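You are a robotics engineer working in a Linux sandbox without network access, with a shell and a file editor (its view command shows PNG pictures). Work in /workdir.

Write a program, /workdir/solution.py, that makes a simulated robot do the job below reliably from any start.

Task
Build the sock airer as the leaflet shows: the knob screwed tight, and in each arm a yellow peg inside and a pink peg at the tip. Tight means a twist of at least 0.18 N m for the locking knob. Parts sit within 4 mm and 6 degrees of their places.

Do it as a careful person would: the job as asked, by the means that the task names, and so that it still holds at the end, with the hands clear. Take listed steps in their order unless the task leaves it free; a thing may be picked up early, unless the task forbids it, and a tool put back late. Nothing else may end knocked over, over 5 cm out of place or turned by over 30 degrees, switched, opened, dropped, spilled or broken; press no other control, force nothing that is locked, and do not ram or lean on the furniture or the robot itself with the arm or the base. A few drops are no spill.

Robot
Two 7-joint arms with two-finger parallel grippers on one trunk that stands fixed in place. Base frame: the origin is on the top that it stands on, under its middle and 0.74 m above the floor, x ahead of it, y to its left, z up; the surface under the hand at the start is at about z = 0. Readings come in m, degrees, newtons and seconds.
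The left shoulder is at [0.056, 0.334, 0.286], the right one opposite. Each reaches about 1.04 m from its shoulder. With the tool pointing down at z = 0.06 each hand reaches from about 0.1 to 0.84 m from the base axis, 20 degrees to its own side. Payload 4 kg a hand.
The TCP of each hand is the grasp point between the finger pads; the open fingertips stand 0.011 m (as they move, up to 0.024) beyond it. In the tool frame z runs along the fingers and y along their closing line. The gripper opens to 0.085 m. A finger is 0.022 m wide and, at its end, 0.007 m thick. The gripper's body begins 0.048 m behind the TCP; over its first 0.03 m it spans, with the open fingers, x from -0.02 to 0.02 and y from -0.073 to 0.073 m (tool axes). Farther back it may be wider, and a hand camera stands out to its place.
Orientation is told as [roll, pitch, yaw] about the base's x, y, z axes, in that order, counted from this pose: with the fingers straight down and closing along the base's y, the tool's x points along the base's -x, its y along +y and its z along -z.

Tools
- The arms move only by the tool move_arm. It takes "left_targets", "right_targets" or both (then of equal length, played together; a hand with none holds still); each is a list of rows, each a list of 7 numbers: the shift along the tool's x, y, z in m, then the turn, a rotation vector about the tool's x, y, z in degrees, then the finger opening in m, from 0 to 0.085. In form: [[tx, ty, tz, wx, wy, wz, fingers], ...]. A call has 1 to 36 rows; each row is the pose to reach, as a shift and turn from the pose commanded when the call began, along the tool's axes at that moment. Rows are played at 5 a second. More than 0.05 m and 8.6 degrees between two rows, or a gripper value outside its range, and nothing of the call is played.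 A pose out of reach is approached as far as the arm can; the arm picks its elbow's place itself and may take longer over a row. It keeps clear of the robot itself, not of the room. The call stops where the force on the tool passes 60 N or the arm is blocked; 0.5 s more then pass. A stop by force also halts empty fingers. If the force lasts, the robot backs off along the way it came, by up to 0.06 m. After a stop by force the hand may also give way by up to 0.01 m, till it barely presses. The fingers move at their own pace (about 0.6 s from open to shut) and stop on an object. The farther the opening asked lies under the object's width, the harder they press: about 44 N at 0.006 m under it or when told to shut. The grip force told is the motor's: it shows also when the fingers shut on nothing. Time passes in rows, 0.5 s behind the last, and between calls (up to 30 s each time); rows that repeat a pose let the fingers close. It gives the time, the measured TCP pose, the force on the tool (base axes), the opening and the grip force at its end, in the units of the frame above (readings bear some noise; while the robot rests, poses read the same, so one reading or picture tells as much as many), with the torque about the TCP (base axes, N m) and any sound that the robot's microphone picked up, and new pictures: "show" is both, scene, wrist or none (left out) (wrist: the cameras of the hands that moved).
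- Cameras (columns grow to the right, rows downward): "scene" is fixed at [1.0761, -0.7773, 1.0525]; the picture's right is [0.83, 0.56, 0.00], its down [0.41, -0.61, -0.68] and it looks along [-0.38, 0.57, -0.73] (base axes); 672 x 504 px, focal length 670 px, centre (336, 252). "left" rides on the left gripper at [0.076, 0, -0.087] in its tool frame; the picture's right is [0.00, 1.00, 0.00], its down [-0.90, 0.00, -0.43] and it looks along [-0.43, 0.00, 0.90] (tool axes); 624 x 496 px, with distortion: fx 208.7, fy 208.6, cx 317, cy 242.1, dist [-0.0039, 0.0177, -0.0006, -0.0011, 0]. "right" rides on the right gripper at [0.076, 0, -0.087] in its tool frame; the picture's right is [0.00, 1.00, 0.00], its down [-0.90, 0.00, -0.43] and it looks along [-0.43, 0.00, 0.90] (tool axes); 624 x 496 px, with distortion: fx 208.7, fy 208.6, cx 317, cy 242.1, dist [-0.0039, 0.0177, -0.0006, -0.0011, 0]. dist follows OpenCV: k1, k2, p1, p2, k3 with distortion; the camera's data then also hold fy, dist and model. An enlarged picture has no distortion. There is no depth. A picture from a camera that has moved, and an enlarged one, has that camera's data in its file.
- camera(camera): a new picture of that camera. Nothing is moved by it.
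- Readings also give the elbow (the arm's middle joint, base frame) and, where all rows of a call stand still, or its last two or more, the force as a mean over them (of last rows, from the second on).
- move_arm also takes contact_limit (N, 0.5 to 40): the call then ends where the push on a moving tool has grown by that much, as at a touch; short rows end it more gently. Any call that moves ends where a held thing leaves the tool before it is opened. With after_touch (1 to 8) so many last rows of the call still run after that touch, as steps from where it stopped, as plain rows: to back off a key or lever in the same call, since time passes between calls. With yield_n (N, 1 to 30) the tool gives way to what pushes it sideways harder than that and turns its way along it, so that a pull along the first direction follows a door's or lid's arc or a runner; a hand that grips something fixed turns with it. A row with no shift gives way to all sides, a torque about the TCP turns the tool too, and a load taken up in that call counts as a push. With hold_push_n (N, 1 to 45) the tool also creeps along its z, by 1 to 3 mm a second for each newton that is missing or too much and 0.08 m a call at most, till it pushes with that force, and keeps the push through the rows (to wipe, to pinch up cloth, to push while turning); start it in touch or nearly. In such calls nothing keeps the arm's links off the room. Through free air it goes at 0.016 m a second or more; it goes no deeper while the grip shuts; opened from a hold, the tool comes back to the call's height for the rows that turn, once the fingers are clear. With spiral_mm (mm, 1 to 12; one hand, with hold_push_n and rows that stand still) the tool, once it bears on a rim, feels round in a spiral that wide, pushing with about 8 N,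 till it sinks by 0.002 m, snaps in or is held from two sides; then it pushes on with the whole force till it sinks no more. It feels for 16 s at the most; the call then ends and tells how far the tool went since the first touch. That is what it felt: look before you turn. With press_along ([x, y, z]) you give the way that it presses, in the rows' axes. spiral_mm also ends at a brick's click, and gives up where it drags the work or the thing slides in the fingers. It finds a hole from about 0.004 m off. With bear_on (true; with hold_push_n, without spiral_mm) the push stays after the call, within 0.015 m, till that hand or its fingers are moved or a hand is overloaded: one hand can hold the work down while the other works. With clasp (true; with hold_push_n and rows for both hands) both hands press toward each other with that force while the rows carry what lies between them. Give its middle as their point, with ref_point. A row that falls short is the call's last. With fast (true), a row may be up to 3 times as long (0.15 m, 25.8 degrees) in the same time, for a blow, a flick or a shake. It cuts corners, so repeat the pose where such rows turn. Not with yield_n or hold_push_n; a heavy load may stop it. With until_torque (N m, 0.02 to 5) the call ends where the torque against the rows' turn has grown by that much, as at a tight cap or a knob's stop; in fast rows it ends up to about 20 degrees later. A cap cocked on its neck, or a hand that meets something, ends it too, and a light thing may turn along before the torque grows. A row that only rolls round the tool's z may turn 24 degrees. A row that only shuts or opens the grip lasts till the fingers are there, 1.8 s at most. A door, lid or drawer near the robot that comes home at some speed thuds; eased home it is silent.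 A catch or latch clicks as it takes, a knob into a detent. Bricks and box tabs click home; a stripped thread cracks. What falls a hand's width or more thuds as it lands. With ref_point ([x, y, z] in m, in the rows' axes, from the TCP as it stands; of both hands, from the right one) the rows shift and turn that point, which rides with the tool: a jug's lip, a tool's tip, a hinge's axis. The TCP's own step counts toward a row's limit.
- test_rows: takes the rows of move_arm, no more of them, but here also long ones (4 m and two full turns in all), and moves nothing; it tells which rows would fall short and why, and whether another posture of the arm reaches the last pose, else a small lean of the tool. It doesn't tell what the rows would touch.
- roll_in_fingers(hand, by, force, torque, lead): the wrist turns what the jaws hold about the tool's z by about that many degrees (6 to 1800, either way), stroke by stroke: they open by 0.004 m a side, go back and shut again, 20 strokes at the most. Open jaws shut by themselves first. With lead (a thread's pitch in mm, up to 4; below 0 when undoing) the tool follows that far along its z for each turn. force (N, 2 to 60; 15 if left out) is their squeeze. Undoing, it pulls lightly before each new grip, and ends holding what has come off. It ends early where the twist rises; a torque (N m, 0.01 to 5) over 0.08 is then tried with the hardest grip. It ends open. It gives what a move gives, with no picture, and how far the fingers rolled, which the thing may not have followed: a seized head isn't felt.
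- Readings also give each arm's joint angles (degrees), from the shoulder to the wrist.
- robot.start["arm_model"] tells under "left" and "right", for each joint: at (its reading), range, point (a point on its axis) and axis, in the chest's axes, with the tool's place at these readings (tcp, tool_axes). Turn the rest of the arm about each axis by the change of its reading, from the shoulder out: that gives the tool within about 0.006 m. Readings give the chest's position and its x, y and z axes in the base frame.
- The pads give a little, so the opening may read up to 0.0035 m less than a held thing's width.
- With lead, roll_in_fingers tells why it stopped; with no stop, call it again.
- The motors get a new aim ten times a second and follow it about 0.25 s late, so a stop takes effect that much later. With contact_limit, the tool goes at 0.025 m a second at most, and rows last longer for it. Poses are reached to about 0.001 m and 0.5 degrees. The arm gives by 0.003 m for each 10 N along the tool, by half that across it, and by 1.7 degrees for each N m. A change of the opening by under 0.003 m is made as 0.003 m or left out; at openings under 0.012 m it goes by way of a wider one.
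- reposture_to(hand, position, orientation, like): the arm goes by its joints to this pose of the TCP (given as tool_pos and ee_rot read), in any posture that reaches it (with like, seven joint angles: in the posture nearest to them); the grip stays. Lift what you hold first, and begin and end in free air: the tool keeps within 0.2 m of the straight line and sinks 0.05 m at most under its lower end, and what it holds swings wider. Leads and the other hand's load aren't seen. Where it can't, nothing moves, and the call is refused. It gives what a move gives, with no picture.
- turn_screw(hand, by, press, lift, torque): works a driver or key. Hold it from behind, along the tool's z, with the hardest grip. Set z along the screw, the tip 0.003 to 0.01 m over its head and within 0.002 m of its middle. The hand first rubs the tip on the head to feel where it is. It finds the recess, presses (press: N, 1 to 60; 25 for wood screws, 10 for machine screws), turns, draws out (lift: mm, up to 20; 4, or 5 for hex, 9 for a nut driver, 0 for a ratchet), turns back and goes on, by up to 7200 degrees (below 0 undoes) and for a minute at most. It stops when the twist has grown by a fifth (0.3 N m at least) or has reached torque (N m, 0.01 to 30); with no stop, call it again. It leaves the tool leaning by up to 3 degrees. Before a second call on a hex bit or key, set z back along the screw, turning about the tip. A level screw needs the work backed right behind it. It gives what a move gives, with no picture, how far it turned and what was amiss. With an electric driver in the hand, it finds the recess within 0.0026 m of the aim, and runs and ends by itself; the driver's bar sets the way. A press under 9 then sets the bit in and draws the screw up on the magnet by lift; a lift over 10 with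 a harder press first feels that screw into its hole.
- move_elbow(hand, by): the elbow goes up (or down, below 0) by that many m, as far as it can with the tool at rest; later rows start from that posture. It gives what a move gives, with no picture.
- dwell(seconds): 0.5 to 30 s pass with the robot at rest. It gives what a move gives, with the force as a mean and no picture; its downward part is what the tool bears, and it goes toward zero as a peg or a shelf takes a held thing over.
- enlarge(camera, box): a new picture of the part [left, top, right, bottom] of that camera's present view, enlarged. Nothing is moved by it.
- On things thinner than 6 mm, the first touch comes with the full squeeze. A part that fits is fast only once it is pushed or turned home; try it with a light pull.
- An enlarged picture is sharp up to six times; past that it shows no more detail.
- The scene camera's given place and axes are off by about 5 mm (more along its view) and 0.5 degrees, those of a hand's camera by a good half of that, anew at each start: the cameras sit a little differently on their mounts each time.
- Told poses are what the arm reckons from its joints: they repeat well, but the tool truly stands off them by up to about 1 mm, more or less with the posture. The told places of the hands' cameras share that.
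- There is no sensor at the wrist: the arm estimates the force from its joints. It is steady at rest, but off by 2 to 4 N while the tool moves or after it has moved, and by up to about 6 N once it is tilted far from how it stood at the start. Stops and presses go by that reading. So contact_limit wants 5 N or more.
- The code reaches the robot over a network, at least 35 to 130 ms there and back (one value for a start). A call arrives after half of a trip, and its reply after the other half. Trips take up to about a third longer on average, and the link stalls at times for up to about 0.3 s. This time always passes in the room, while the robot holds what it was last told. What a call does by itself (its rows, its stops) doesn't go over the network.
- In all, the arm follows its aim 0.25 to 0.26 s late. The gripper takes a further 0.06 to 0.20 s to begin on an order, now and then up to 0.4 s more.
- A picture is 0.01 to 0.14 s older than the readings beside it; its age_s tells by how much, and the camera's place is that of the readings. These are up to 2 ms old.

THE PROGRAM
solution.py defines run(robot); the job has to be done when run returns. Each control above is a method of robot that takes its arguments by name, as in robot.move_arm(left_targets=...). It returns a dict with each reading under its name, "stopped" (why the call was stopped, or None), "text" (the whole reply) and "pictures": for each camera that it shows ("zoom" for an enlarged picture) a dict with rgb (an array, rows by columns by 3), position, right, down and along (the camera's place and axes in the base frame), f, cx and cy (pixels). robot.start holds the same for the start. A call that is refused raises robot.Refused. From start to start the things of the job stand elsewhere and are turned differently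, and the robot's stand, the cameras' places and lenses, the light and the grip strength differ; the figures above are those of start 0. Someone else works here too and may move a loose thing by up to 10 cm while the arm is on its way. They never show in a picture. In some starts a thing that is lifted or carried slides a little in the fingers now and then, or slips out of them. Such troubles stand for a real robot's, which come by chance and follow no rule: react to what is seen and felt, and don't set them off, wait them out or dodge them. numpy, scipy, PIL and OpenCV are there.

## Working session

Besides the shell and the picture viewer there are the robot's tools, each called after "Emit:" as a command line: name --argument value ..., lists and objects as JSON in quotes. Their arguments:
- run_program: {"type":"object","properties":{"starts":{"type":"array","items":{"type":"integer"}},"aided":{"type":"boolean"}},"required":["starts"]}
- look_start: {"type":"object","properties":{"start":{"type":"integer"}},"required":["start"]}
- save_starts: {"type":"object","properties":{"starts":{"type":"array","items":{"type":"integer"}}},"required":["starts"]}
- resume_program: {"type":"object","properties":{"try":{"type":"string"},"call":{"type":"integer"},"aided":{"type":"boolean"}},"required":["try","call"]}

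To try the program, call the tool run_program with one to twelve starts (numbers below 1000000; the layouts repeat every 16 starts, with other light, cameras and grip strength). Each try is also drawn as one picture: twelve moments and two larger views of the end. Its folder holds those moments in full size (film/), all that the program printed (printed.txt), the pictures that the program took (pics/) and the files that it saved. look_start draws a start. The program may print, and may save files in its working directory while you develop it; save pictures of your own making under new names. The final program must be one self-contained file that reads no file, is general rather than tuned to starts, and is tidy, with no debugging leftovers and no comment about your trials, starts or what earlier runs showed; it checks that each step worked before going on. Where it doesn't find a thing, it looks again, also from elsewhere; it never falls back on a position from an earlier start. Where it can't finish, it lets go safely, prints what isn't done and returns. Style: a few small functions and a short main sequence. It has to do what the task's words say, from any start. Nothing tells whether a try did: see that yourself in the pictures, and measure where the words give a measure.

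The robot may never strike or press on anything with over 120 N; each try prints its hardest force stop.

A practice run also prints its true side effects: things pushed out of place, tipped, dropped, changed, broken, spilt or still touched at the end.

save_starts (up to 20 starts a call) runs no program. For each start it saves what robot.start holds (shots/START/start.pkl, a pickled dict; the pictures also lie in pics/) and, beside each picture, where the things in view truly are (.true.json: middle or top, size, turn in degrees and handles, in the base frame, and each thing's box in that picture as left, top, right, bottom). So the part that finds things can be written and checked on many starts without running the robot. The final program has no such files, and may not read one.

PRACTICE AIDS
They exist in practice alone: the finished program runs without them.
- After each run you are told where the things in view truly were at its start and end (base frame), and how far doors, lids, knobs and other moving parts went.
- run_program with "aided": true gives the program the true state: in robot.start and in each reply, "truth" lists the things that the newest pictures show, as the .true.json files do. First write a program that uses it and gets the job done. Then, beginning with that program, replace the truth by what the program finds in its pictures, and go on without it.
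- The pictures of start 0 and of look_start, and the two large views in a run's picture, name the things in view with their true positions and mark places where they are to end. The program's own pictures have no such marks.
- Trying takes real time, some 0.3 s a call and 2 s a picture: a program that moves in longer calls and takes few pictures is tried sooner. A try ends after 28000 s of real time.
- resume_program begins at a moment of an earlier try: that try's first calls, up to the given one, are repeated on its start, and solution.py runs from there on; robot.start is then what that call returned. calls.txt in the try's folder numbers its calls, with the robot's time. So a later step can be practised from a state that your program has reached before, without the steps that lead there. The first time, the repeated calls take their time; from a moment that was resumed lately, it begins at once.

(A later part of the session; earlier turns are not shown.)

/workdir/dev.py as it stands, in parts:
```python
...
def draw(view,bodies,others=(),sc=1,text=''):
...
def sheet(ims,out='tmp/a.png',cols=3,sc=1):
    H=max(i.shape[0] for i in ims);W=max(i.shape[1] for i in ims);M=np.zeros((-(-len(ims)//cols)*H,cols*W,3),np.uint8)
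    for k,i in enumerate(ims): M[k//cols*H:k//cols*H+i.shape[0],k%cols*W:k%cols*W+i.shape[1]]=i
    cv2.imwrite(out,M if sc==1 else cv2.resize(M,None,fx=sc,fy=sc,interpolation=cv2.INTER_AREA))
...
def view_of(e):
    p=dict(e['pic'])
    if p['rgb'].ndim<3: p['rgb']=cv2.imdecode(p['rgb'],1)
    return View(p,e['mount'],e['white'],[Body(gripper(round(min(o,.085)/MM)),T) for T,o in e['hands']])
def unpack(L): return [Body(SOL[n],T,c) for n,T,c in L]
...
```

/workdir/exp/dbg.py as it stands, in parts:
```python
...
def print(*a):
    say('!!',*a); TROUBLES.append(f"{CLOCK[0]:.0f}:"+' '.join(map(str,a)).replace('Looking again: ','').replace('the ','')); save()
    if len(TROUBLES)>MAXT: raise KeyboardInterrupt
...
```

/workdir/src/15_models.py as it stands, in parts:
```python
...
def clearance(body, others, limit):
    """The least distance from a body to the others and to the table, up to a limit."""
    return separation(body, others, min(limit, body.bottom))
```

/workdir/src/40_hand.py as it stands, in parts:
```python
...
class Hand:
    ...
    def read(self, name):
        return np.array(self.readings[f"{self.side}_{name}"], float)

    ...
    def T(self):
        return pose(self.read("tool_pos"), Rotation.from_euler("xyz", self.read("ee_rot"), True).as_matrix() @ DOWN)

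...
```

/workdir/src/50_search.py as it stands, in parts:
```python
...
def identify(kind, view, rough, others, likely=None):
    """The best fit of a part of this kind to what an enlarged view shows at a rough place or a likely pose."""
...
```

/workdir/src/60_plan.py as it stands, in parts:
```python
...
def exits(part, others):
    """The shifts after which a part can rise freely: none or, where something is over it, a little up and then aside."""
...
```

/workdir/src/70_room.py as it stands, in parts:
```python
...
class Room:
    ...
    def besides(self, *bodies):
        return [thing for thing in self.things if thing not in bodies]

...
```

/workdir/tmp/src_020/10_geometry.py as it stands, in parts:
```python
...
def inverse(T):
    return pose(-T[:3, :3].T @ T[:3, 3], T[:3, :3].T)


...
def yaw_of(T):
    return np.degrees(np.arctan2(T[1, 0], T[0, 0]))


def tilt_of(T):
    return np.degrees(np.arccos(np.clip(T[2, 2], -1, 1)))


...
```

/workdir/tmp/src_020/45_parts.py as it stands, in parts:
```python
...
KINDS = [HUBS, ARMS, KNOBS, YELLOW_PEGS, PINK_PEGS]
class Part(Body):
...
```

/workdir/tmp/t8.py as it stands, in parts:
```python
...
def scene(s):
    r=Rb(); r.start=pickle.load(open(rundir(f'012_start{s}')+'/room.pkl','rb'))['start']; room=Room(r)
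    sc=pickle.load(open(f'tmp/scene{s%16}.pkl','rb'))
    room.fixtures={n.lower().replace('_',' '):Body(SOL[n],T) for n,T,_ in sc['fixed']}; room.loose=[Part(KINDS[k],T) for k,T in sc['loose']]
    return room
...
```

```bash
cd /workdir && cat src/80_handling* src/90_main*; cat exp/dbg.py; cat tmp/t8.py
```

```text
# ---------------------------------------------------------------- handling parts

CLEAR_HEIGHT, MOUTH, LEAD_IN = 0.178, 2.5 * MM, 5.5 * MM
GIVE = 0.7 * MM  # of the robot, for each newton
ARM_HINGE, ARM_STIFFNESS, MOST_SAG = 8 * MM, 0.11, 4.5  # a clamped arm sags about a point: N m a degree, degrees
KNOB_PITCH, KNOB_TORQUE = 1.25, 0.38


def grip(hand, T, width):
    """Closes in on a grip from just behind it and shuts the fingers; backs off if they don't get the part."""
    opening = hand.asked
    hand.trim(back(T, 0.025))
    if not hand.line(T, contact_limit=8) or gap(hand.T, T)[0] < 0.002:
        hand.trim(T)
        hand.fingers(0)
        if abs(hand.opening - width) <= 4:
            return
        hand.fingers(opening)
    hand.line(back(hand.T, HOVER))
    raise Trouble("the fingers did not get the part")


def let_go(hand, opening):
    hand.held = None
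    hand.fingers(opening)
    hand.line(back(hand.T, HOVER))


def pick_up(room, kind):
    """Lifts the part of a kind that is best to get, after a close look at it."""
    planner = Planner(room, kind)
    plan = planner.pickup(room.lying(kind))
    for looks in range(4):
        if plan is None:
            raise Trouble(f"there is no room to grip the {kind.name}")
        hand, part, T = plan.hand, plan.part, plan.part.T @ plan.grasp.T
        distance, angle = gap(back(T, HOVER), hand.T)
        if looks and distance < 0.015 and angle < 12:
            break
        room.go(hand, back(T, HOVER), plan.opening, [T, *plan.away])
        if looks < 3:
            measure_loose(room, hand, part)
            plan = planner.pickup([part], stay=hand)
    hand.asked = min(plan.opening, OPEN)
    room.failed_grips.append(T)
    grip(hand, T, plan.grasp.width)
    hand.take(part)
    *way, away = plan.away
    if hand.play(through([T, *way]), contact_limit=12):
        hand.line(T)
        let_go(hand, plan.opening)
        raise Trouble(f"the {kind.name} does not come free")
    room.failed_grips.pop()
    hand.line(away)


def pass_over(room, giver, plan):
    """Hands the held part to the other hand, high over the table."""
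    part, taker = giver.held, giver.other
    room.go(giver, plan.place @ inverse(giver.hold))
    seen = measure_held(room, giver)
    T = part.T @ plan.grasp.T
    taker.travel(back(T, HOVER), room.things, plan.opening, [T])
    if not measure_held(room, giver, taker) and not seen:
        raise Trouble(f"the {part.kind.name} is not seen well in the fingers")
    grip(taker, part.T @ plan.grasp.T, plan.grasp.width)
    taker.take(part)
    let_go(giver, plan.release)


def put_down(room, hand):
    """Lays the held part on a free spot in its tray."""
    part, others = hand.held, [*room.besides(hand.held), *hand.other.parked_bodies, hand.column]
    spots = [apply(tray.T, (x * MM, y * MM, 0.004)) for name, tray in room.fixtures.items() if part.kind in TRAYS.get(name, ())
             for x in (-80, 0, 80) for y in (-50, 10, 50)]
    opening, options, room.stale = min(hand.opening + 14, OPEN), [], True
    for spot, yaw in itertools.product(spots, range(0, 360, 30)):
        T = pose(spot, turn(Z, yaw) @ DOWN)
        T = shifted(T, Z * (spot[2] - min(part.at(T @ hand.hold).bottom, Body(gripper(hand.opening), T).bottom)))
        above = shifted(T, Z * 0.02)
        space = min(clearance(body, others, 0.018) for body in (part.at(above @ hand.hold), Body(gripper(opening), above)))
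        options.append((hand.kinematics.strain(T[None])[0] + (0.018 - space) / MM, T))
    for _, T in sorted(options, key=lambda option: option[0]):
        if limbs_clear(hand, [back(T, HOVER), T], others):
            room.go(hand, back(T, HOVER), onward=[T])
            hand.line(T, 0.004, contact_limit=6)
            return let_go(hand, opening)
    raise Trouble("there is no place to put the part down")


def enter(hand, mouth, feel):
    """Lowers the part from just over its seat into the mouth, with feel also by feeling round.

    Gives the force that was read in free air, or None if the part did not go in.
    """
    inside = shifted(mouth, -Z * (MOUTH + LEAD_IN))
    hand.line(shifted(mouth, Z * 0.002), contact_limit=8)
    rest = hand.force
    hand.trim(mouth)
    hand.line(inside, 0.002, contact_limit=7)
    if feel and hand.T[2, 3] > inside[2, 3] + 0.002:
        hand.play([hand.T] * 2, hold_push_n=9, spiral_mm=4, press_along=(-hand.T[2, :3]).tolist())
    return rest if hand.T[2, 3] < inside[2, 3] + 0.002 else None


def push(hand, seat, distance, limit, rest, firm):
    """Pushes down by a distance, if firm till it bears with the limit's force, and eases off; gives how far it got.

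    The tool leans along with an arm of the airer that sags under the push.
    """
    start = aim = hand.T
    lever = seat.place[0, 3] - ARM_HINGE if seat.holder.solid is ARM else 0.0
    sunk, sag, force, easing = 0.0, 0.0, 0.0, False
    for _ in range(30):
        ahead = distance + firm * (0.003 + 0.3 * lever) - (start[2, 3] - hand.T[2, 3])
        easing = easing or force > limit or ahead < MM
        if easing and force < 3:
            break
        sunk += -force * GIVE if easing else np.clip(min((limit + 3 - force) * GIVE, ahead), 0.002, 0.006)
        sag = 0.0 if easing else np.clip(force * lever / ARM_STIFFNESS, sag, min(sag + 2, MOST_SAG))
        last, aim = aim, swung(shifted(start, -Z * sunk), seat.T[:3, 3], seat.T[:3, 1], sag)
        hand.line(hand.T @ inverse(last) @ aim)
        force = hand.force[2] - rest[2]
    return start[2, 3] - hand.T[2, 3]


def withdraw(hand, height):
    """Lifts the tool straight to a height, unless the held part sticks; tells whether it came free."""
    before = hand.T
    if hand.line(shifted(before, Z * (height - before[2, 3])), 0.003, contact_limit=8) and hand.T[2, 3] < height - 0.004:
        hand.trim(before)
        return False
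    return True


def screw(hand):
    """Turns the knob down the stud, stroke by stroke; tells whether it got tight."""
    hand.held = None
    for _ in range(4):
        reply = hand.call("roll_in_fingers", hand=hand.side, by=1800, lead=KNOB_PITCH, torque=KNOB_TORQUE, force=15)
        hand.asked = hand.opening
        if "torque asked" in (reply["stopped"] or ""):
            return True
    return False


def beside_seat(hand, seat, home):
    """Tool poses that hold the part clear of the airer and beside its seat, first where it least hides the seat."""
    def hiding(T):
        return hidden(points, apply(T, CAMERA[:3, 3]), [Body(gripper(hand.opening), T), hand.held.at(T @ hand.hold)]).mean()

    points = apply(seat.holder.T, seat.holder.solid.skin)
    points = points[np.linalg.norm(points - seat.T[:3, 3], axis=1) < 0.04]
    over = shifted(home @ inverse(hand.hold), Z * (CLEAR_HEIGHT - hand.held.at(home).bottom))
    poses = np.array([shifted(over, turn(Z, yaw_of(seat.T) + way) @ (0.032, 0, 0)) for way in range(0, 360, 45)])
    return poses[np.argsort([hiding(T) for T in poses] + np.minimum(hand.kinematics.strain(poses), 20) / 20)]


def sight_seat(room, hand, plan, attempt):
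    """Holds the part beside its seat and measures both, from one side or else from another."""
    home = plan.seat.T @ plan.spin
    for T in beside_seat(hand, plan.seat, home)[attempt::2][:3]:
        room.go(hand, T, onward=[home @ inverse(hand.hold)])
        if measure_held(room, hand) and measure_seat(room, hand, plan.seat):
            return
    raise Trouble(f"the {hand.held.kind.name} and its seat are not seen as they should be")


def try_seat(room, hand, plan, yaw, feel):
    """Brings the part over its seat and pushes it in. If that fails, it lifts it off again; tells whether it is in."""
    part, seat, kind = hand.held, plan.seat, hand.held.kind
    T = seat.T @ plan.spin @ upright((0, 0, 0), yaw) @ inverse(hand.hold)
    over = shifted(T, Z * (CLEAR_HEIGHT - part.at(seat.T).bottom))
    hand.line(over)
    rest = enter(hand, shifted(T, Z * (kind.entry + MOUTH)), feel)
    if rest is not None:
        distance = hand.T[2, 3] - T[2, 3] - plan.short
        travel = push(hand, seat, distance, kind.force, rest, firm=not plan.short)
        measure_held(room, hand)
        offset = seat.offset(part.T)
        if travel > min(0.006, distance - 0.003) and offset.aside < 0.006 and offset.above < kind.entry - 0.004 and offset.angle < 15:
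            return True
    return not withdraw(hand, over[2, 3])


def insert(room, hand, planner, plan):
    """Measures the held part against its seat and pushes it in. After a miss it looks again and feels for the way."""
    part = hand.held
    for attempt, yaw in enumerate((0, 0, 6, -6) if part.kind is HUBS else (0, 0, 0)):
        sight_seat(room, hand, plan, attempt)
        plan = planner.delivery_to(hand, part, inverse(hand.hold), hand.opening, plan.seat, plan.spin)
        if plan is None:
            part.mishaps += 1
            return
        with contextlib.suppress(Slipped):
            if not try_seat(room, hand, plan, yaw, feel=attempt > 0):
                continue
        return leave_in_seat(room, hand, plan)
    raise Trouble(f"the {part.kind.name} does not go into its seat")


def leave_in_seat(room, hand, plan):
    """Lets go of a part that is in its seat, a knob that is held squarely only once it is screwed down."""
    part, seat = hand.held, plan.seat
    room.loose.remove(part)
    seat.part = part
    square = hand.opening > 20 and hand.hold[2, 2] < -0.997 and np.linalg.norm(hand.hold[:2, 3]) < 0.0025
    tight = part.kind is KNOBS and square and screw(hand)
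    let_go(hand, max(plan.opening, hand.asked))
    inspect(room, seat, hand)
    seat.home &= tight or part.kind is not KNOBS


def fingertips_at(T, point, opening, R):
    """The tool pose, turned as given, that has its fingertips at a point in mm of a frame."""
    return pose(apply(T, np.array(point) * MM), R) @ pose(-Z * fingertip(opening) * MM)


def hover_over(room, part, frame, point, opening, yaws, leans):
    """Brings the handiest hand over a point of a seated part; gives it, and its pose with the fingertips there."""
    others, heading = room.besides(part), yaw_of(frame)
    poses = np.array([fingertips_at(frame, point, opening, turn(Z, heading + yaw) @ DOWN @ turn(Y, lean))
                      for yaw in yaws for lean in leans])
    costs = np.array([hand.kinematics.strain(poses) + turning_cost(hand.T, poses) for hand in room.hands])
    for h, i in zip(*np.unravel_index(np.argsort(costs, axis=None)[:np.isfinite(costs).sum()], costs.shape)):
        hand, T = room.hands[h], poses[i]
        if clearance(Body(gripper(opening), T), others, ROOMY) > TIGHTEST and limbs_clear(hand, [back(T, HOVER), T], others):
            room.go(hand, back(T, HOVER), opening, [T])
            return hand, T
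    raise Trouble(f"no hand gets at the {part.kind.name}")


def drive_home(room, seat):
    """Presses a part that stands proud into its seat with the fingertips, or screws the knob down."""
    part, (point, opening) = seat.part, seat.kind.drive
    hand, T = hover_over(room, part, part.T, point, opening, range(0, 360, 30), (0,) if part.kind is KNOBS else (0, -15, 15))
    inspect(room, seat, hand)
    T = fingertips_at(part.T, point, opening, T[:3, :3])
    room.go(hand, back(T, HOVER), opening, [T])
    seat.drives, tight = seat.drives + 1, True
    if part.kind is KNOBS:
        hand.trim(back(T, 0.02))
        hand.line(T, contact_limit=8)
        tight = screw(hand)
    else:
        hand.trim(shifted(T, Z * 0.006))
        push(hand, seat, seat.offset(part.T).above + 0.007, part.kind.force + 4 * min(seat.drives, 3), hand.force, firm=True)
    hand.line(back(T, HOVER))
    inspect(room, seat, hand)
    seat.home &= tight


def straighten(room, seat, straight_pose):
    """Swings an arm back in its socket, by shutting the fingers on it where it belongs."""
    seat.drives += 1
    hand, T = hover_over(room, seat.part, straight_pose, (72, 0, 0), 42, (0, 180), (0, -20, 20, -40, 40))
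    grip(hand, T, 19)
    hand.trim(T)
    let_go(hand, 42)


def deliver(room, hand):
    """Takes the held part on: into a seat, to the other hand if that one can do better, or else back to the table."""
    part = hand.held
    if part.mishaps > 2:
        return put_down(room, hand)
    measure_held(room, hand)
    planner, held = Planner(room, part.kind), (hand, part, inverse(hand.hold), hand.opening)
    delivery = planner.delivery(*held)
    handover = planner.handover(*held) if delivery is None or delivery.cost > 8 else None
    if handover and (delivery is None or handover.cost + 2 < delivery.cost):
        return pass_over(room, hand, handover)
    if delivery is None:
        raise Trouble(f"the {part.kind.name} cannot go in as it is held")
    return insert(room, hand, planner, delivery)
# ---------------------------------------------------------------- the job

def next_step(room, kind):
    """Does the next thing that brings a part of this kind nearer to its seat."""
    holding = [hand for hand in room.hands if hand.held]
    proud = [seat for seat in room.seats if seat.kind is kind and seat.part and not seat.home]
    if holding:
        deliver(room, holding[0])
    elif proud:
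        drive_home(room, proud[0])
    elif room.lying(kind) and not room.stale:
        pick_up(room, kind)
    else:
        survey(room, kind)
        if not room.lying(kind):
            raise Trouble(f"no {kind.name} is in sight")


def in_order(room, kinds):
    """Reviews the airer and straightens its arms; tells whether all parts of these kinds were as they should be."""
    review(room)
    crooked = [(seat, T) for seat, T in crooked_arms(room) if seat.drives < 4]
    for seat, T in crooked:
        straighten(room, seat, T)
    return not crooked and not any(room.unfinished(kind) for kind in kinds)


def take_stock(room):
    """After a mishap: notes what has left the fingers and draws the hands away from the work."""
    for hand in room.hands:
        if hand.held and hand.opening < 4:
            room.leads.append((hand.held.middle, hand.held.kind))
            hand.held = None
        elif hand.held:
            hand.held.mishaps += 1
        if hand.T[2, 3] < 0.22 and not withdraw(hand, hand.T[2, 3] + 0.04):
            let_go(hand, hand.opening + 14)


def mount_all(room, kind, problems):
    """Fits all parts of a kind and reviews the airer; after a mishap it looks round anew. Tells whether it got done."""
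    lost, kinds = not room.fixtures, KINDS[:KINDS.index(kind) + 1]
    for _ in range(18 + 7 * kind.count):
        try:
            if lost:
                get_bearings(room)
                lost = False
            if not any(seat.kind is kind for seat in room.seats):
                room.add_seats(kind)
            due = [other for other in kinds if room.unfinished(other)]
            if due:
                next_step(room, due[0])
            elif kind is HUBS or in_order(room, kinds):
                return True
        except problems as problem:
            print(f"Looking again: {problem}.")
            with contextlib.suppress(*problems):
                take_stock(room)
            lost = True
    return False


def run(robot):
    room, problems = Room(robot), (Trouble, robot.Refused)
    all(mount_all(room, kind, problems) for kind in KINDS)
    for hand in room.hands:
        with contextlib.suppress(*problems):
            if hand.held:
                put_down(room, hand)
        with contextlib.suppress(*problems):
            room.park(hand)
    undone = [f"{kind.name} ({room.unfinished(kind)} of {kind.count})" for kind in KINDS if room.unfinished(kind)]
    print("Not done: " + ", ".join(undone) if undone else "The airer is built.")
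import pickle,time,sys
np.set_printoptions(precision=2,suppress=True,linewidth=200)
LOG=[]; OUT=open('trace.txt','w'); CLOCK=[0,time.time()]
_print=print
def say(*a): _print(f'{CLOCK[0]:6.1f}/{time.time()-CLOCK[1]:4.0f}',*a,file=OUT,flush=True)
def show6(x): return np.round(x*[1e3,1e3,1e3,57.3,57.3,57.3],1)
NAMES={id(v):k for k,v in dict(STAND=STAND,HEXAGON=HEXAGON,STUD=STUD,HUB=HUB,ARM=ARM,KNOB=KNOB,PEG=PEG,PEG_TRAY=PEG_TRAY,ARM_TRAY=ARM_TRAY,LEAFLET=LEAFLET,COLUMN=COLUMN,UPPER_ARM=UPPER_ARM,FOREARM=FOREARM).items()}
def pack(bodies): return [(NAMES[id(b.solid)],b.T.copy(),b.colour) for b in bodies if id(b.solid) in NAMES]
def where(T): return f"p={np.round(T[:3,3]*1e3,1)} yaw={yaw_of(T):.1f} tilt={tilt_of(T):.1f}"
def caller(n=2):
    f=sys._getframe(n); names=[]
    while f and len(names)<2:
        if f.f_code.co_name not in('inner','best_fit','refit','<genexpr>','<listcomp>','<lambda>','line','play') and not f.f_code.co_name.startswith('_'): names.append(f.f_code.co_name)
        f=f.f_back
    return '<'.join(names)
_call=Hand.call; NCALL=[0]
def _call2(self,control,**k):
    r=_call(self,control,**k); CLOCK[0]=r.get('time',CLOCK[0]); NCALL[0]+=1
    if control!='enlarge':
        rows=k.get(self.side+'_targets',[])
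        say(f"   c{NCALL[0]} {self.side[0]} {control if not rows else len(rows)} {caller()} p={np.round(self.T[:3,3]*1e3,1)} F={self.read('wrist_force')} op={self.read('opening')*1e3:.1f}",self.read('joint angles').round() if len(rows)>5 or not rows else '',(r['stopped'] or '')[:130],*[l[:200] for l in r['text'].split('\n') if l.split(':')[0] not in r and 'mean' not in l and 'stopped' not in l][:2])
    return r
Hand.call=_call2
_look=Hand.look
def _look2(self,point=None,radius=1.0):
    v=_look(self,point,radius); p=dict(self.readings['pictures']['zoom']); p['rgb']=cv2.imencode('.jpg',p['rgb'],[1,93,cv2.IMWRITE_JPEG_SAMPLING_FACTOR,cv2.IMWRITE_JPEG_SAMPLING_FACTOR_444])[1]
    v.entry=dict(tag=f'v{len(LOG)}',why=caller(),pic=p,mount=self.mount,white=self.white,side=self.side,hands=[(x.T,x.opening*MM) for x in (self,self.other)],point=point,things=pack(ROOM[0].things),bodies=[],fits=[]); LOG.append(v.entry)
    tr=self.readings.get('truth'); v.entry['truth']=tr
    if tr and point is not None and v.entry['why'].startswith(('inspect','measure_loose')):
        try:
            things=tr if isinstance(tr,list) else tr['things']; t=min(things,key=lambda t:np.linalg.norm(np.array(t['centre'])-point))
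            say('  truth',t['name'],t['centre'],t['yaw'],t['tilt'],t['foot_top_z'])
        except Exception as x: say('  truth?',repr(x),str(tr)[:200])
    return v
Hand.look=_look2
DEPTH=[0]
def _wrap(name):
    fn=globals()[name]
    def inner(body,*a,**k):
        DEPTH[0]+=1; t=time.time()
        try: f=fn(body,*a,**k)
        finally: DEPTH[0]-=1
        if not DEPTH[0]:
            views=[x for y in a for x in (y if isinstance(y,list) else [y]) if isinstance(x,View)]
            e=views[0].entry; e['bodies']+=pack([body.at(f.T)]); e['fits'].append((body.T.copy(),f.score,f.seen))
            say(f" fit {e['tag']} {caller()} {body.colour or ''}{NAMES[id(body.solid)]} {where(f.T)} score={f.score:.2f} seen={f.seen:.0f} cov={f.covered:.2f} d={show6(difference(f.T,body.T))} {time.time()-t:.1f}s")
        return f
    globals()[name]=inner
for _n in('fit','best_fit','refit'):
    if _n in globals(): _wrap(_n)
_identify=identify
def identify(kind,view,rough,others,likely=None):
    DEPTH[0]+=1; t=time.time()
    try: f=_identify(kind,view,rough,others,likely)
    finally: DEPTH[0]-=1
    e=view.entry; e['bodies']+=pack([Part(kind,f.T)]); e['fits'].append((rough,f.score,f.seen)); e['likely']=likely
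    say(f" idn {e['tag']} {caller()} {kind.name} {where(f.T)} score={f.score:.2f} seen={f.seen:.0f} cov={f.covered:.2f}", '' if likely is None else f'd={show6(difference(f.T,likely))}',f"{time.time()-t:.1f}s")
    return f
def _step(name,owner=None):
    fn=getattr(owner,name) if owner else globals()[name]
    def inner(*a,**k):
        if not owner: say('>>',name,*[x.side if isinstance(x,Hand) else x.name if isinstance(x,Kind) else x.kind.name if isinstance(x,Seat) else '' for x in a])
        t=time.time(); r=fn(*a,**k)
        if owner: say('  plan',name,r and {k:(round(float(v),3) if isinstance(v,float) else v.side if isinstance(v,Hand) else (v.family,v.width) if isinstance(v,Grasp) else np.round(v.T[:3,3]*1e3) if isinstance(v,(Seat,Body)) else v if isinstance(v,int) else '') for k,v in r._asdict().items() if k not in('away','spin','place')},f'{time.time()-t:.1f}s')
        elif name in('enter','screw','push','withdraw'): say('<<',name,r)
        elif name=='inspect': say('<< inspect home',a[1].home)
        return r
    setattr(owner,name,inner) if owner else globals().__setitem__(name,inner)
for _n in 'survey pick_up pass_over put_down enter push withdraw screw insert leave_in_seat drive_home straighten review inspect follow_stand take_stock explore'.split(): _step(_n)
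for _n in ('pickup','handover'): _step(_n,Planner)
TROUBLES=[]
def print(*a):
    say('!!',*a); TROUBLES.append(f"{CLOCK[0]:.0f}:"+' '.join(map(str,a)).replace('Looking again: ','').replace('the ','')); save()
    if len(TROUBLES)>MAXT: raise KeyboardInterrupt
MAXT=8
_run=run
def run(robot):
    import traceback
    try: _run(robot)
    except KeyboardInterrupt: pass
    except Exception: say(traceback.format_exc()); _print(traceback.format_exc()[-600:])
    finally:
        save(); _print(' | '.join(TROUBLES),f'real {time.time()-CLOCK[1]:.0f}s')
ROOM=[None]; _init=Room.__init__
def _init2(self,robot): _init(self,robot); ROOM[0]=self
Room.__init__=_init2
def save():
    room=ROOM[0]; pickle.dump(LOG,open('log.pkl','wb'))
    pickle.dump(dict(things=pack(room.things),mounts=[h.mount for h in room.hands],start={k:v for k,v in room.hands[0].robot.start.items() if k!='truth'}),open('room.pkl','wb'))
# offline planning over the surveyed scenes
exec(open('/workdir/dev.py').read())
class Rb: pass
def scene(s):
    r=Rb(); r.start=pickle.load(open(rundir(f'012_start{s}')+'/room.pkl','rb'))['start']; room=Room(r)
    sc=pickle.load(open(f'tmp/scene{s%16}.pkl','rb'))
    room.fixtures={n.lower().replace('_',' '):Body(SOL[n],T) for n,T,_ in sc['fixed']}; room.loose=[Part(KINDS[k],T) for k,T in sc['loose']]
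    return room
def lean(T): return round(np.degrees(np.arccos(-T[2,2])))
if __name__=='__main__':
  for s in map(int,sys.argv[1:]):
    room=scene(s); rep=[]; t00=time.time()
    for kind in KINDS:
        room.add_seats(kind)
        while (seats:=room.free_seats(kind)):
            t0=time.time(); P=Planner(room,kind); p=P.pickup(room.lying(kind))
            if p is None: rep.append(f'NONE[{kind.name} {room.lying(kind)[0].middle*1e3} tilt {tilt_of(room.lying(kind)[0].T):.0f} {time.time()-t0:.0f}s]'); part=room.lying(kind)[0]; seats[0].part=part; part.T=seats[0].T; room.loose.remove(part); continue
            hand=p.hand; d=P.delivery(hand,p.part,p.grasp.T,p.grasp.width); tag=hand.side[0]; g=p.grasp; l0=lean(p.part.T@g.T)
            if d is None or d.cost>8:
                h=P.handover(hand,p.part,g.T,g.width)
                if h: hand=hand.other; g=h.grasp; d=P.delivery(hand,p.part,g.T,g.width); tag+='>'+hand.side[0]
            dt=time.time()-t0
            rep.append(f"{kind.name[0].upper()}{tag}{p.cost:.0f}"+(f"/{l0},{lean(d.seat.T@d.spin@g.T)}" if l0+lean(d.seat.T@d.spin@g.T)>5 else '')+('s' if d.short else '')+(f'({dt:.0f}s)' if dt>3 else ''))
            room.busy=hand; p.part.T=d.seat.T@d.spin; d.seat.part=p.part; room.loose.remove(p.part)
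    print(s,' '.join(rep),f'{time.time()-t00:.0f}s',flush=True)
```

```bash
cd /workdir && cat dev.py sl.py tr.sh; ls runs; (python3 tmp/t8.py 32 33 34 36 39 40 > tmp/o1.txt 2>&1 &) ; python3 tmp/t8.py 41 42 43 44 45 46 > tmp/o2.txt 2>&1; sleep 5; cat tmp/o1.txt tmp/o2.txt
```

```text
# development helpers: load the sources, draw overlays
import glob,pickle,json,time,sys
for f in sorted(glob.glob('/workdir/src/*.py')): exec(compile(open(f).read(),f,'exec'))
np.set_printoptions(precision=2,suppress=True,linewidth=170)
def draw(view,bodies,others=(),sc=1,text=''):
    im=cv2.resize(view.image[:,:,::-1].clip(0,255).astype(np.uint8),None,fx=sc,fy=sc,interpolation=cv2.INTER_CUBIC)
    for b in bodies:
        i,o=visible_edges(b,view,[x for x in others if x is not b]);e=b.solid.edges
        p=view.project(apply(b.T,e.points[i]-e.along[i]*.3));q=view.project(apply(b.T,e.points[i]+e.along[i]*.3))
        col={'pink':(255,0,0),'yellow':(0,0,0),'blue':(0,255,255)}.get(b.colour,(0,0,255))
        for a,c in zip(p,q): cv2.line(im,tuple(((a+.5)*sc*16-8).astype(int)),tuple(((c+.5)*sc*16-8).astype(int)),col,1,cv2.LINE_AA,4)
    cv2.putText(im,text,(4,14),0,0.5,(0,0,255),1)
    return im
def sheet(ims,out='tmp/a.png',cols=3,sc=1):
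    H=max(i.shape[0] for i in ims);W=max(i.shape[1] for i in ims);M=np.zeros((-(-len(ims)//cols)*H,cols*W,3),np.uint8)
    for k,i in enumerate(ims): M[k//cols*H:k//cols*H+i.shape[0],k%cols*W:k%cols*W+i.shape[1]]=i
    cv2.imwrite(out,M if sc==1 else cv2.resize(M,None,fx=sc,fy=sc,interpolation=cv2.INTER_AREA))
def show6(x): return np.round(x*[1e3,1e3,1e3,57.3,57.3,57.3],2)
SOL=dict(STAND=STAND,HEXAGON=HEXAGON,STUD=STUD,HUB=HUB,ARM=ARM,KNOB=KNOB,PEG=PEG,PEG_TRAY=PEG_TRAY,ARM_TRAY=ARM_TRAY,LEAFLET=LEAFLET,COLUMN=COLUMN,UPPER_ARM=UPPER_ARM,FOREARM=FOREARM)
def rundir(run): return glob.glob(f'/workdir/runs/{run}*')[0]
WH=pickle.load(open('/workdir/tmp/white.pkl','rb'))
def load(run):
    L={e['tag']:e for e in pickle.load(open(rundir(run)+'/log.pkl','rb'))}
    for e in L.values(): e.setdefault('white',WH.get((rundir(run).split('/')[-1],e.get('side')),np.ones(3)))
    return L
def view_of(e):
    p=dict(e['pic'])
    if p['rgb'].ndim<3: p['rgb']=cv2.imdecode(p['rgb'],1)
    return View(p,e['mount'],e['white'],[Body(gripper(round(min(o,.085)/MM)),T) for T,o in e['hands']])
def unpack(L): return [Body(SOL[n],T,c) for n,T,c in L]
def bodies_of(e): return unpack(e.get('bodies',[]))
# sl.py run cols scale tags...   -> tmp/a.png ; a tag may be run:tag; +tag draws all known things; -tag draws none
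exec(open('/workdir/dev.py').read())
import fnmatch,functools
ld=functools.cache(load); ims=[]
for p in sys.argv[4:]:
    run,p=p.split(':') if ':' in p else (sys.argv[1],p); Lg=ld(run); mode=p[0] if p[0] in '+-' else ''
    for t in Lg:
        e=Lg[t]
        if fnmatch.fnmatch(t,p.lstrip('+-')) or fnmatch.fnmatch(e.get('why',''),p.lstrip('+-')):
            b=unpack(e['things']) if mode=='+' else [] if mode=='-' else bodies_of(e)
            fixed=[x for x in unpack(e.get('things',[])) if x.solid in(PEG_TRAY,) and mode=='' and all(y.solid is not x.solid for y in b)]
            ims.append(draw(view_of(e),b,b+fixed,1,run[-2:]+' '+t+' '+e.get('why','')+' '+' '.join(f'{f[1]:.2f}' for f in e.get('fits',[]))))
sheet(ims,'/workdir/tmp/a.png',int(sys.argv[2]),float(sys.argv[3]))
#!/bin/bash
# tr.sh run t0 t1 [c]: trace between two times; c keeps the calls
f=$(ls -d /workdir/runs/$1*)/trace.txt
awk -F/ -v a=$2 -v b=$3 '$1+0>=a && $1+0<=b' $f | { if [ -z "$4" ]; then grep -v "   c[0-9]"; else cat; fi; } | grep -v "find_fixture<" | sed -E 's#/ *[0-9]+ # #; s/ +/ /g; s/ [0-9.]+s$//; s/score=//; s/seen=//' | cut -c1-${W:-170}
002_start12
003_start12
004_start12
005_start12
006_start12
007_start12
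008_start12
009_start12
010_start16
010_start17
010_start18
010_start20
010_start23
010_start24
010_start25
010_start27
010_start29
010_start30
011_start33
011_start36
011_start40
012_start32
012_start33
012_start34
012_start36
012_start39
012_start40
012_start41
012_start42
012_start43
012_start44
012_start45
012_start46
013_start12
014_start51
015_start51
016_start51
017_start48
017_start49
017_start50
017_start53
018_start53
019_start53
020_start52
020_start55
020_start58
020_start62
021_start52
022_start55
32 Hl0 Ar1/15,15 Ar1 Ar0 Ar1 Ar1 Ar>l7/5,15 Ll0s Yl3 Yl2 Yl2 Yl2 Yl3/15,15 Yl5/15,15 Pl3 Pl3 Pl3 Pl3/13,15 Pl3 Pl4/4,15 22s
33 Hl1 Ar1 Ar0 Ar0 Ar0 Ar1/13,0 Al1/15,15 Ll0s Yr1 Yl2 Yl1 Yl1 Yl1 Yl>r8/8,0 Pr1 Pl2 Pl1 Pl1 Pl1 Pl4/15,15 7s
34 Hl1/15,15 Ar1 Ar0 Ar1 Ar1 Ar1 Ar1 Ll1/15,15s Yl4 Yl4 Yl5(4s) Yl6/15,15(4s) Yl5/14,15 Yl5/15,15 Pl4 Pl4 Pl5(4s) Pl7/15,15(5s) Pl7/30,30 Pl8/30,30 34s
36 Hl0 Ar1 Ar0 Ar0 Ar0 Ar0 Ar1/15,15 Ll1s Yl2 Yl1 Yl1 Yl1 Yl1 Yl>r9 Pl3(4s) Pl3 Pl3 Pl3/15,15 Pl3 Pl6/20,15 17s
39 Hr1 Ar0 Ar0 Ar0 Ar1/15,15 Ar1/15,15 Ar>l5 Lr1/15,15s Yr0 Yr0 Yr0 Yr0 Yr2 Yr4/16,15 Pr0 Pr0 Pr0 Pr1 Pr3/15,15 Pr3/15,15 7s
40 Hr1 Ar0 Ar0 Ar1 Ar2/11,15 Ar6/8,28 Ar11/29,32(4s) Lr1/15,15s Yr0 Yr0 Yr0 Yr0 Yr5/15,15 Yr8/26,30 Pr0 Pr1 Pr3/15,15 Pl3/15,15 Pr4/15,15 Pl7/15,15 19s
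41 Hl1/16,15 Al3/30,30(9s) Ar3/15,15(9s) Ar2 Al5/30,30(16s) Al6/30,30(12s) Al8/15,15(5s) Lr1/15,15s Yl2 Yl3/15,15 Yl4/15,15(4s) Yl4/15,15 Yr5/15,15 Yl8/30,30 Pl3 Pl4/15,15(3s) Pl3/15,15 Pl5/15,15(4s) Pl6/30,30(3s) Pl8/30,30 88s
42 Hl0 Ar1 Ar0 Ar0 Ar0 Ar0 Ar>l7 Ll0s Yl2 Yl2 Yl2 Yl2 Yl2 Yl4/15,15 Pl3(4s) Pl3(3s) Pl3 Pl3/15,15 Pl3/15,15 Pr4 23s
43 Hl0 Ar5/15,15(47s) Ar7/45,45(41s) Al7/30,30(29s) Al9/40,45(24s) Ar8/29,30(18s) Ar>l18/28,31(30s) Ll0s Yl3 Yl2 Yl2 Yl2 Yl3/15,15 Yl>r17/35,30s(9s) Pl3(3s) Pl3 Pl3 Pl4 Pl4/15,15 Pl5/15,15 212s
44 Hl0 Ar4(25s) Ar4/30,30(27s) Ar3(18s) Ar7/45,45(28s) Ar8/31,31(16s) Ar>l10/15,15 Ll1s Yl3 Yl3 Yl3 Yl3/15,15 Yl4/21,15 NONE[yellow peg [615.64 261.36  24.04] tilt 166 1s] Pl3 Pl3 Pl3 Pl5/15,15 Pl4/15,15 Pl6/15,15 133s
45 Hl7/45,45 Ar1 Ar0 Ar0 Ar0 Al4/33,30 Al>r7/15,0 Lr1/15,15s Yr0 Yr0 Yr0 Yr2/15,15 Yr3/15,15 Yr3/15,15 Pr0 Pr0 Pr0 Pl3/15,15 Pr3/15,15 Pl7/15,15 12s
46 Hl7/45,45 Ar1 Ar0 Ar0 Ar0 Ar1/13,15 Ar4/13,15 Lr1/15,15s Yr0 Yr1 Yr1 Yr2 Yr3/15,15 Yr>l8/10,0 Pl1 Pr1 Pr1 Pr1 Pr3/15,15 Pr4/15,15 8s
```

```bash
cd /workdir && cat > tmp/t25.py <<'E'
exec(open('/workdir/tmp/t8.py').read().split("if __name__")[0])
room=scene(44)
tray=room.fixtures['peg tray']
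for p in room.loose:
    L=inverse(tray.T)@p.T
    print(p.kind.name,(L[:3,3]*1e3).round(),L[:3,2].round(2), round(clearance(p,room.besides(p),0.01)*1e3,1))
for n,f in room.fixtures.items(): print(n,f.T[:3,3]*1e3,yaw_of(f.T))
E
python3 tmp/t25.py; ls shots shots/* | head -40; ls runs/012_start44
```

```text
arm [  17. -623.   29.] [ 0. -0.  1.] -1.3
arm [ -74. -636.   31.] [0.01 0.01 1.  ] 0.2
arm [  62. -617.   30.] [0. 0. 1.] -0.4
arm [ 107. -610.   30.] [0. 0. 1.] -0.6
arm [ -83. -447.   12.] [-0.06  1.   -0.  ] -0.4
arm [-120. -643.   30.] [0.01 0.   1.  ] -0.2
hub [-78. -76.   5.] [-0. -0.  1.] 0.4
locking knob [-51. 165.   2.] [ 0. -0.  1.] -0.1
yellow peg [-5. 22. 38.] [ 0. -0.  1.] -3.8
yellow peg [ 40. -22.  38.] [-0.  0.  1.] -3.9
yellow peg [85. 22. 38.] [-0. -0.  1.] -3.9
yellow peg [89. 66. 17.] [ 0.24  0.03 -0.97] -3.8
yellow peg [  -7. -100.   37.] [ 0.04 -0.09  1.  ] 0.1
yellow peg [ 85. -66.  38.] [-0.  0.  1.] -3.9
pink peg [ -5. -22.  38.] [ 0. -0.  1.] -3.9
pink peg [40. 22. 38.] [-0. -0.  1.] -3.9
pink peg [-5. 66. 38.] [-0. -0.  1.] -3.9
pink peg [ 40. -66.  38.] [-0. -0.  1.] -3.9
pink peg [ 85. -22.  38.] [ 0.01 -0.    1.  ] -3.9
pink peg [ 77. 176.  34.] [-0. -0.  1.] -0.4
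leaflet [289.36 -54.7   -0.41] -1.2606784105688231
stand [ 504.78 -126.65   -1.  ] 15.915017651941291
peg tray [529.96 194.59  -1.46] 0.5390198103986902
arm tray [ 522.43 -378.67    0.52] 8.721542231207133
shots:
0
1
10
11
12
13
14
15
2
3
4
5
6
7
8

shots/0:
pics
start.pkl

shots/1:
pics
start.pkl

shots/10:
pics
start.pkl

shots/11:
pics
start.pkl

shots/12:
pics
start.pkl

shots/13:
pics
start.pkl
calls.txt
film
film.png
log.pkl
pics
printed.txt
room.pkl
solution.py
trace.txt
```

```bash
cd /workdir && cat > tmp/t26.py <<'E'
exec(open('/workdir/dev.py').read())
ims=[]
import functools
ld=functools.cache(load)
for a in sys.argv[1:]:
    run,tag,k=a.split(':'); e=ld(run)[tag]; v=view_of(e); kind=KINDS[int(k)]
    things=unpack(e['things']); likely=e.get('likely')
    if likely is not None:
        i=min(range(len(things)),key=lambda i:np.linalg.norm(things[i].T-likely)); things.pop(i)
    rough=e['fits'][-1][0]
    t=time.time(); f=identify(kind,v,rough,things,likely)
    p=Part(kind,f.T); t1=time.time(); ex=exits(p,things)
    print(a,e['why'],(f.T[:3,3]*1e3).round(1),f'tilt {tilt_of(f.T):.0f} score {f.score:.2f} seen {f.seen:.0f} cov {f.covered:.2f} {t1-t:.1f}s exits',[np.round(x[1]*1e3) for x in ex],f'{time.time()-t1:.1f}s')
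    ims.append(draw(v,[p],[p]+things,1,a))
sheet(ims,'tmp/a.png',4,0.7)
E
python3 tmp/t26.py 020_start62:v387:3 020_start62:v388:3 020_start62:v398:3 020_start62:v413:3 020_start62:v420:3 020_start62:v115:1 020_start62:v198:1 020_start62:v311:1 020_start52:v134:3 020_start52:v135:3
```

```text
020_start62:v387:3 measure_loose<pick_up [186.2 207.7   9.9] tilt 85 score 0.77 seen 144 cov 1.00 0.8s exits [array([-11., -11.,   2.]), array([-11., -11.,  11.]), array([-32.,   0.,   2.]), array([-23., -23.,   2.])] 0.0s
020_start62:v388:3 measure_loose<pick_up [185.4 207.3  10.1] tilt 85 score 0.77 seen 139 cov 1.00 0.7s exits [array([-11., -11.,   2.]), array([-11., -11.,  11.]), array([-32.,   0.,   2.]), array([-23., -23.,   2.])] 0.0s
020_start62:v398:3 explore<survey [186.5 207.6  12.6] tilt 117 score 0.62 seen 104 cov 1.00 0.5s exits [array([-16.,   0.,   2.]), array([-11., -11.,   2.]), array([ -0., -16.,   2.]), array([-32.,   0.,   2.])] 0.0s
020_start62:v413:3 explore<survey [191.5 212.1  31.9] tilt 10 score 0.49 seen 96 cov 0.99 0.6s exits [array([0., 0., 0.])] 0.0s
020_start62:v420:3 measure_loose<pick_up [184.8 208.8  17.5] tilt 131 score 0.46 seen 99 cov 0.99 0.7s exits [array([0., 0., 0.])] 0.0s
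020_start62:v115:1 explore<survey [ 655.3 -186.8   14.9] tilt 180 score 0.95 seen 415 cov 1.00 1.9s exits [array([0., 0., 0.])] 0.0s
020_start62:v198:1 explore<survey [ 654.6 -187.2   14.5] tilt 180 score 0.93 seen 403 cov 1.00 1.9s exits [array([0., 0., 0.])] 0.0s
020_start62:v311:1 explore<survey [ 654.  -188.    14.7] tilt 179 score 0.92 seen 278 cov 1.00 1.9s exits [array([0., 0., 0.])] 0.0s
020_start52:v134:3 measure_loose<pick_up [423.6 255.4  11.6] tilt 100 score 0.71 seen 87 cov 1.00 0.7s exits [array([-11.,  11.,   2.]), array([-16.,   0.,   2.]), array([-11., -11.,   2.]), array([-11.,  11.,  11.])] 0.0s
020_start52:v135:3 measure_loose<pick_up [423.9 255.   10.4] tilt 92 score 0.77 seen 84 cov 1.00 0.7s exits [array([-11.,  11.,   2.]), array([-16.,   0.,   2.]), array([-11., -11.,   2.]), array([-11.,  11.,  11.])] 0.0s
```

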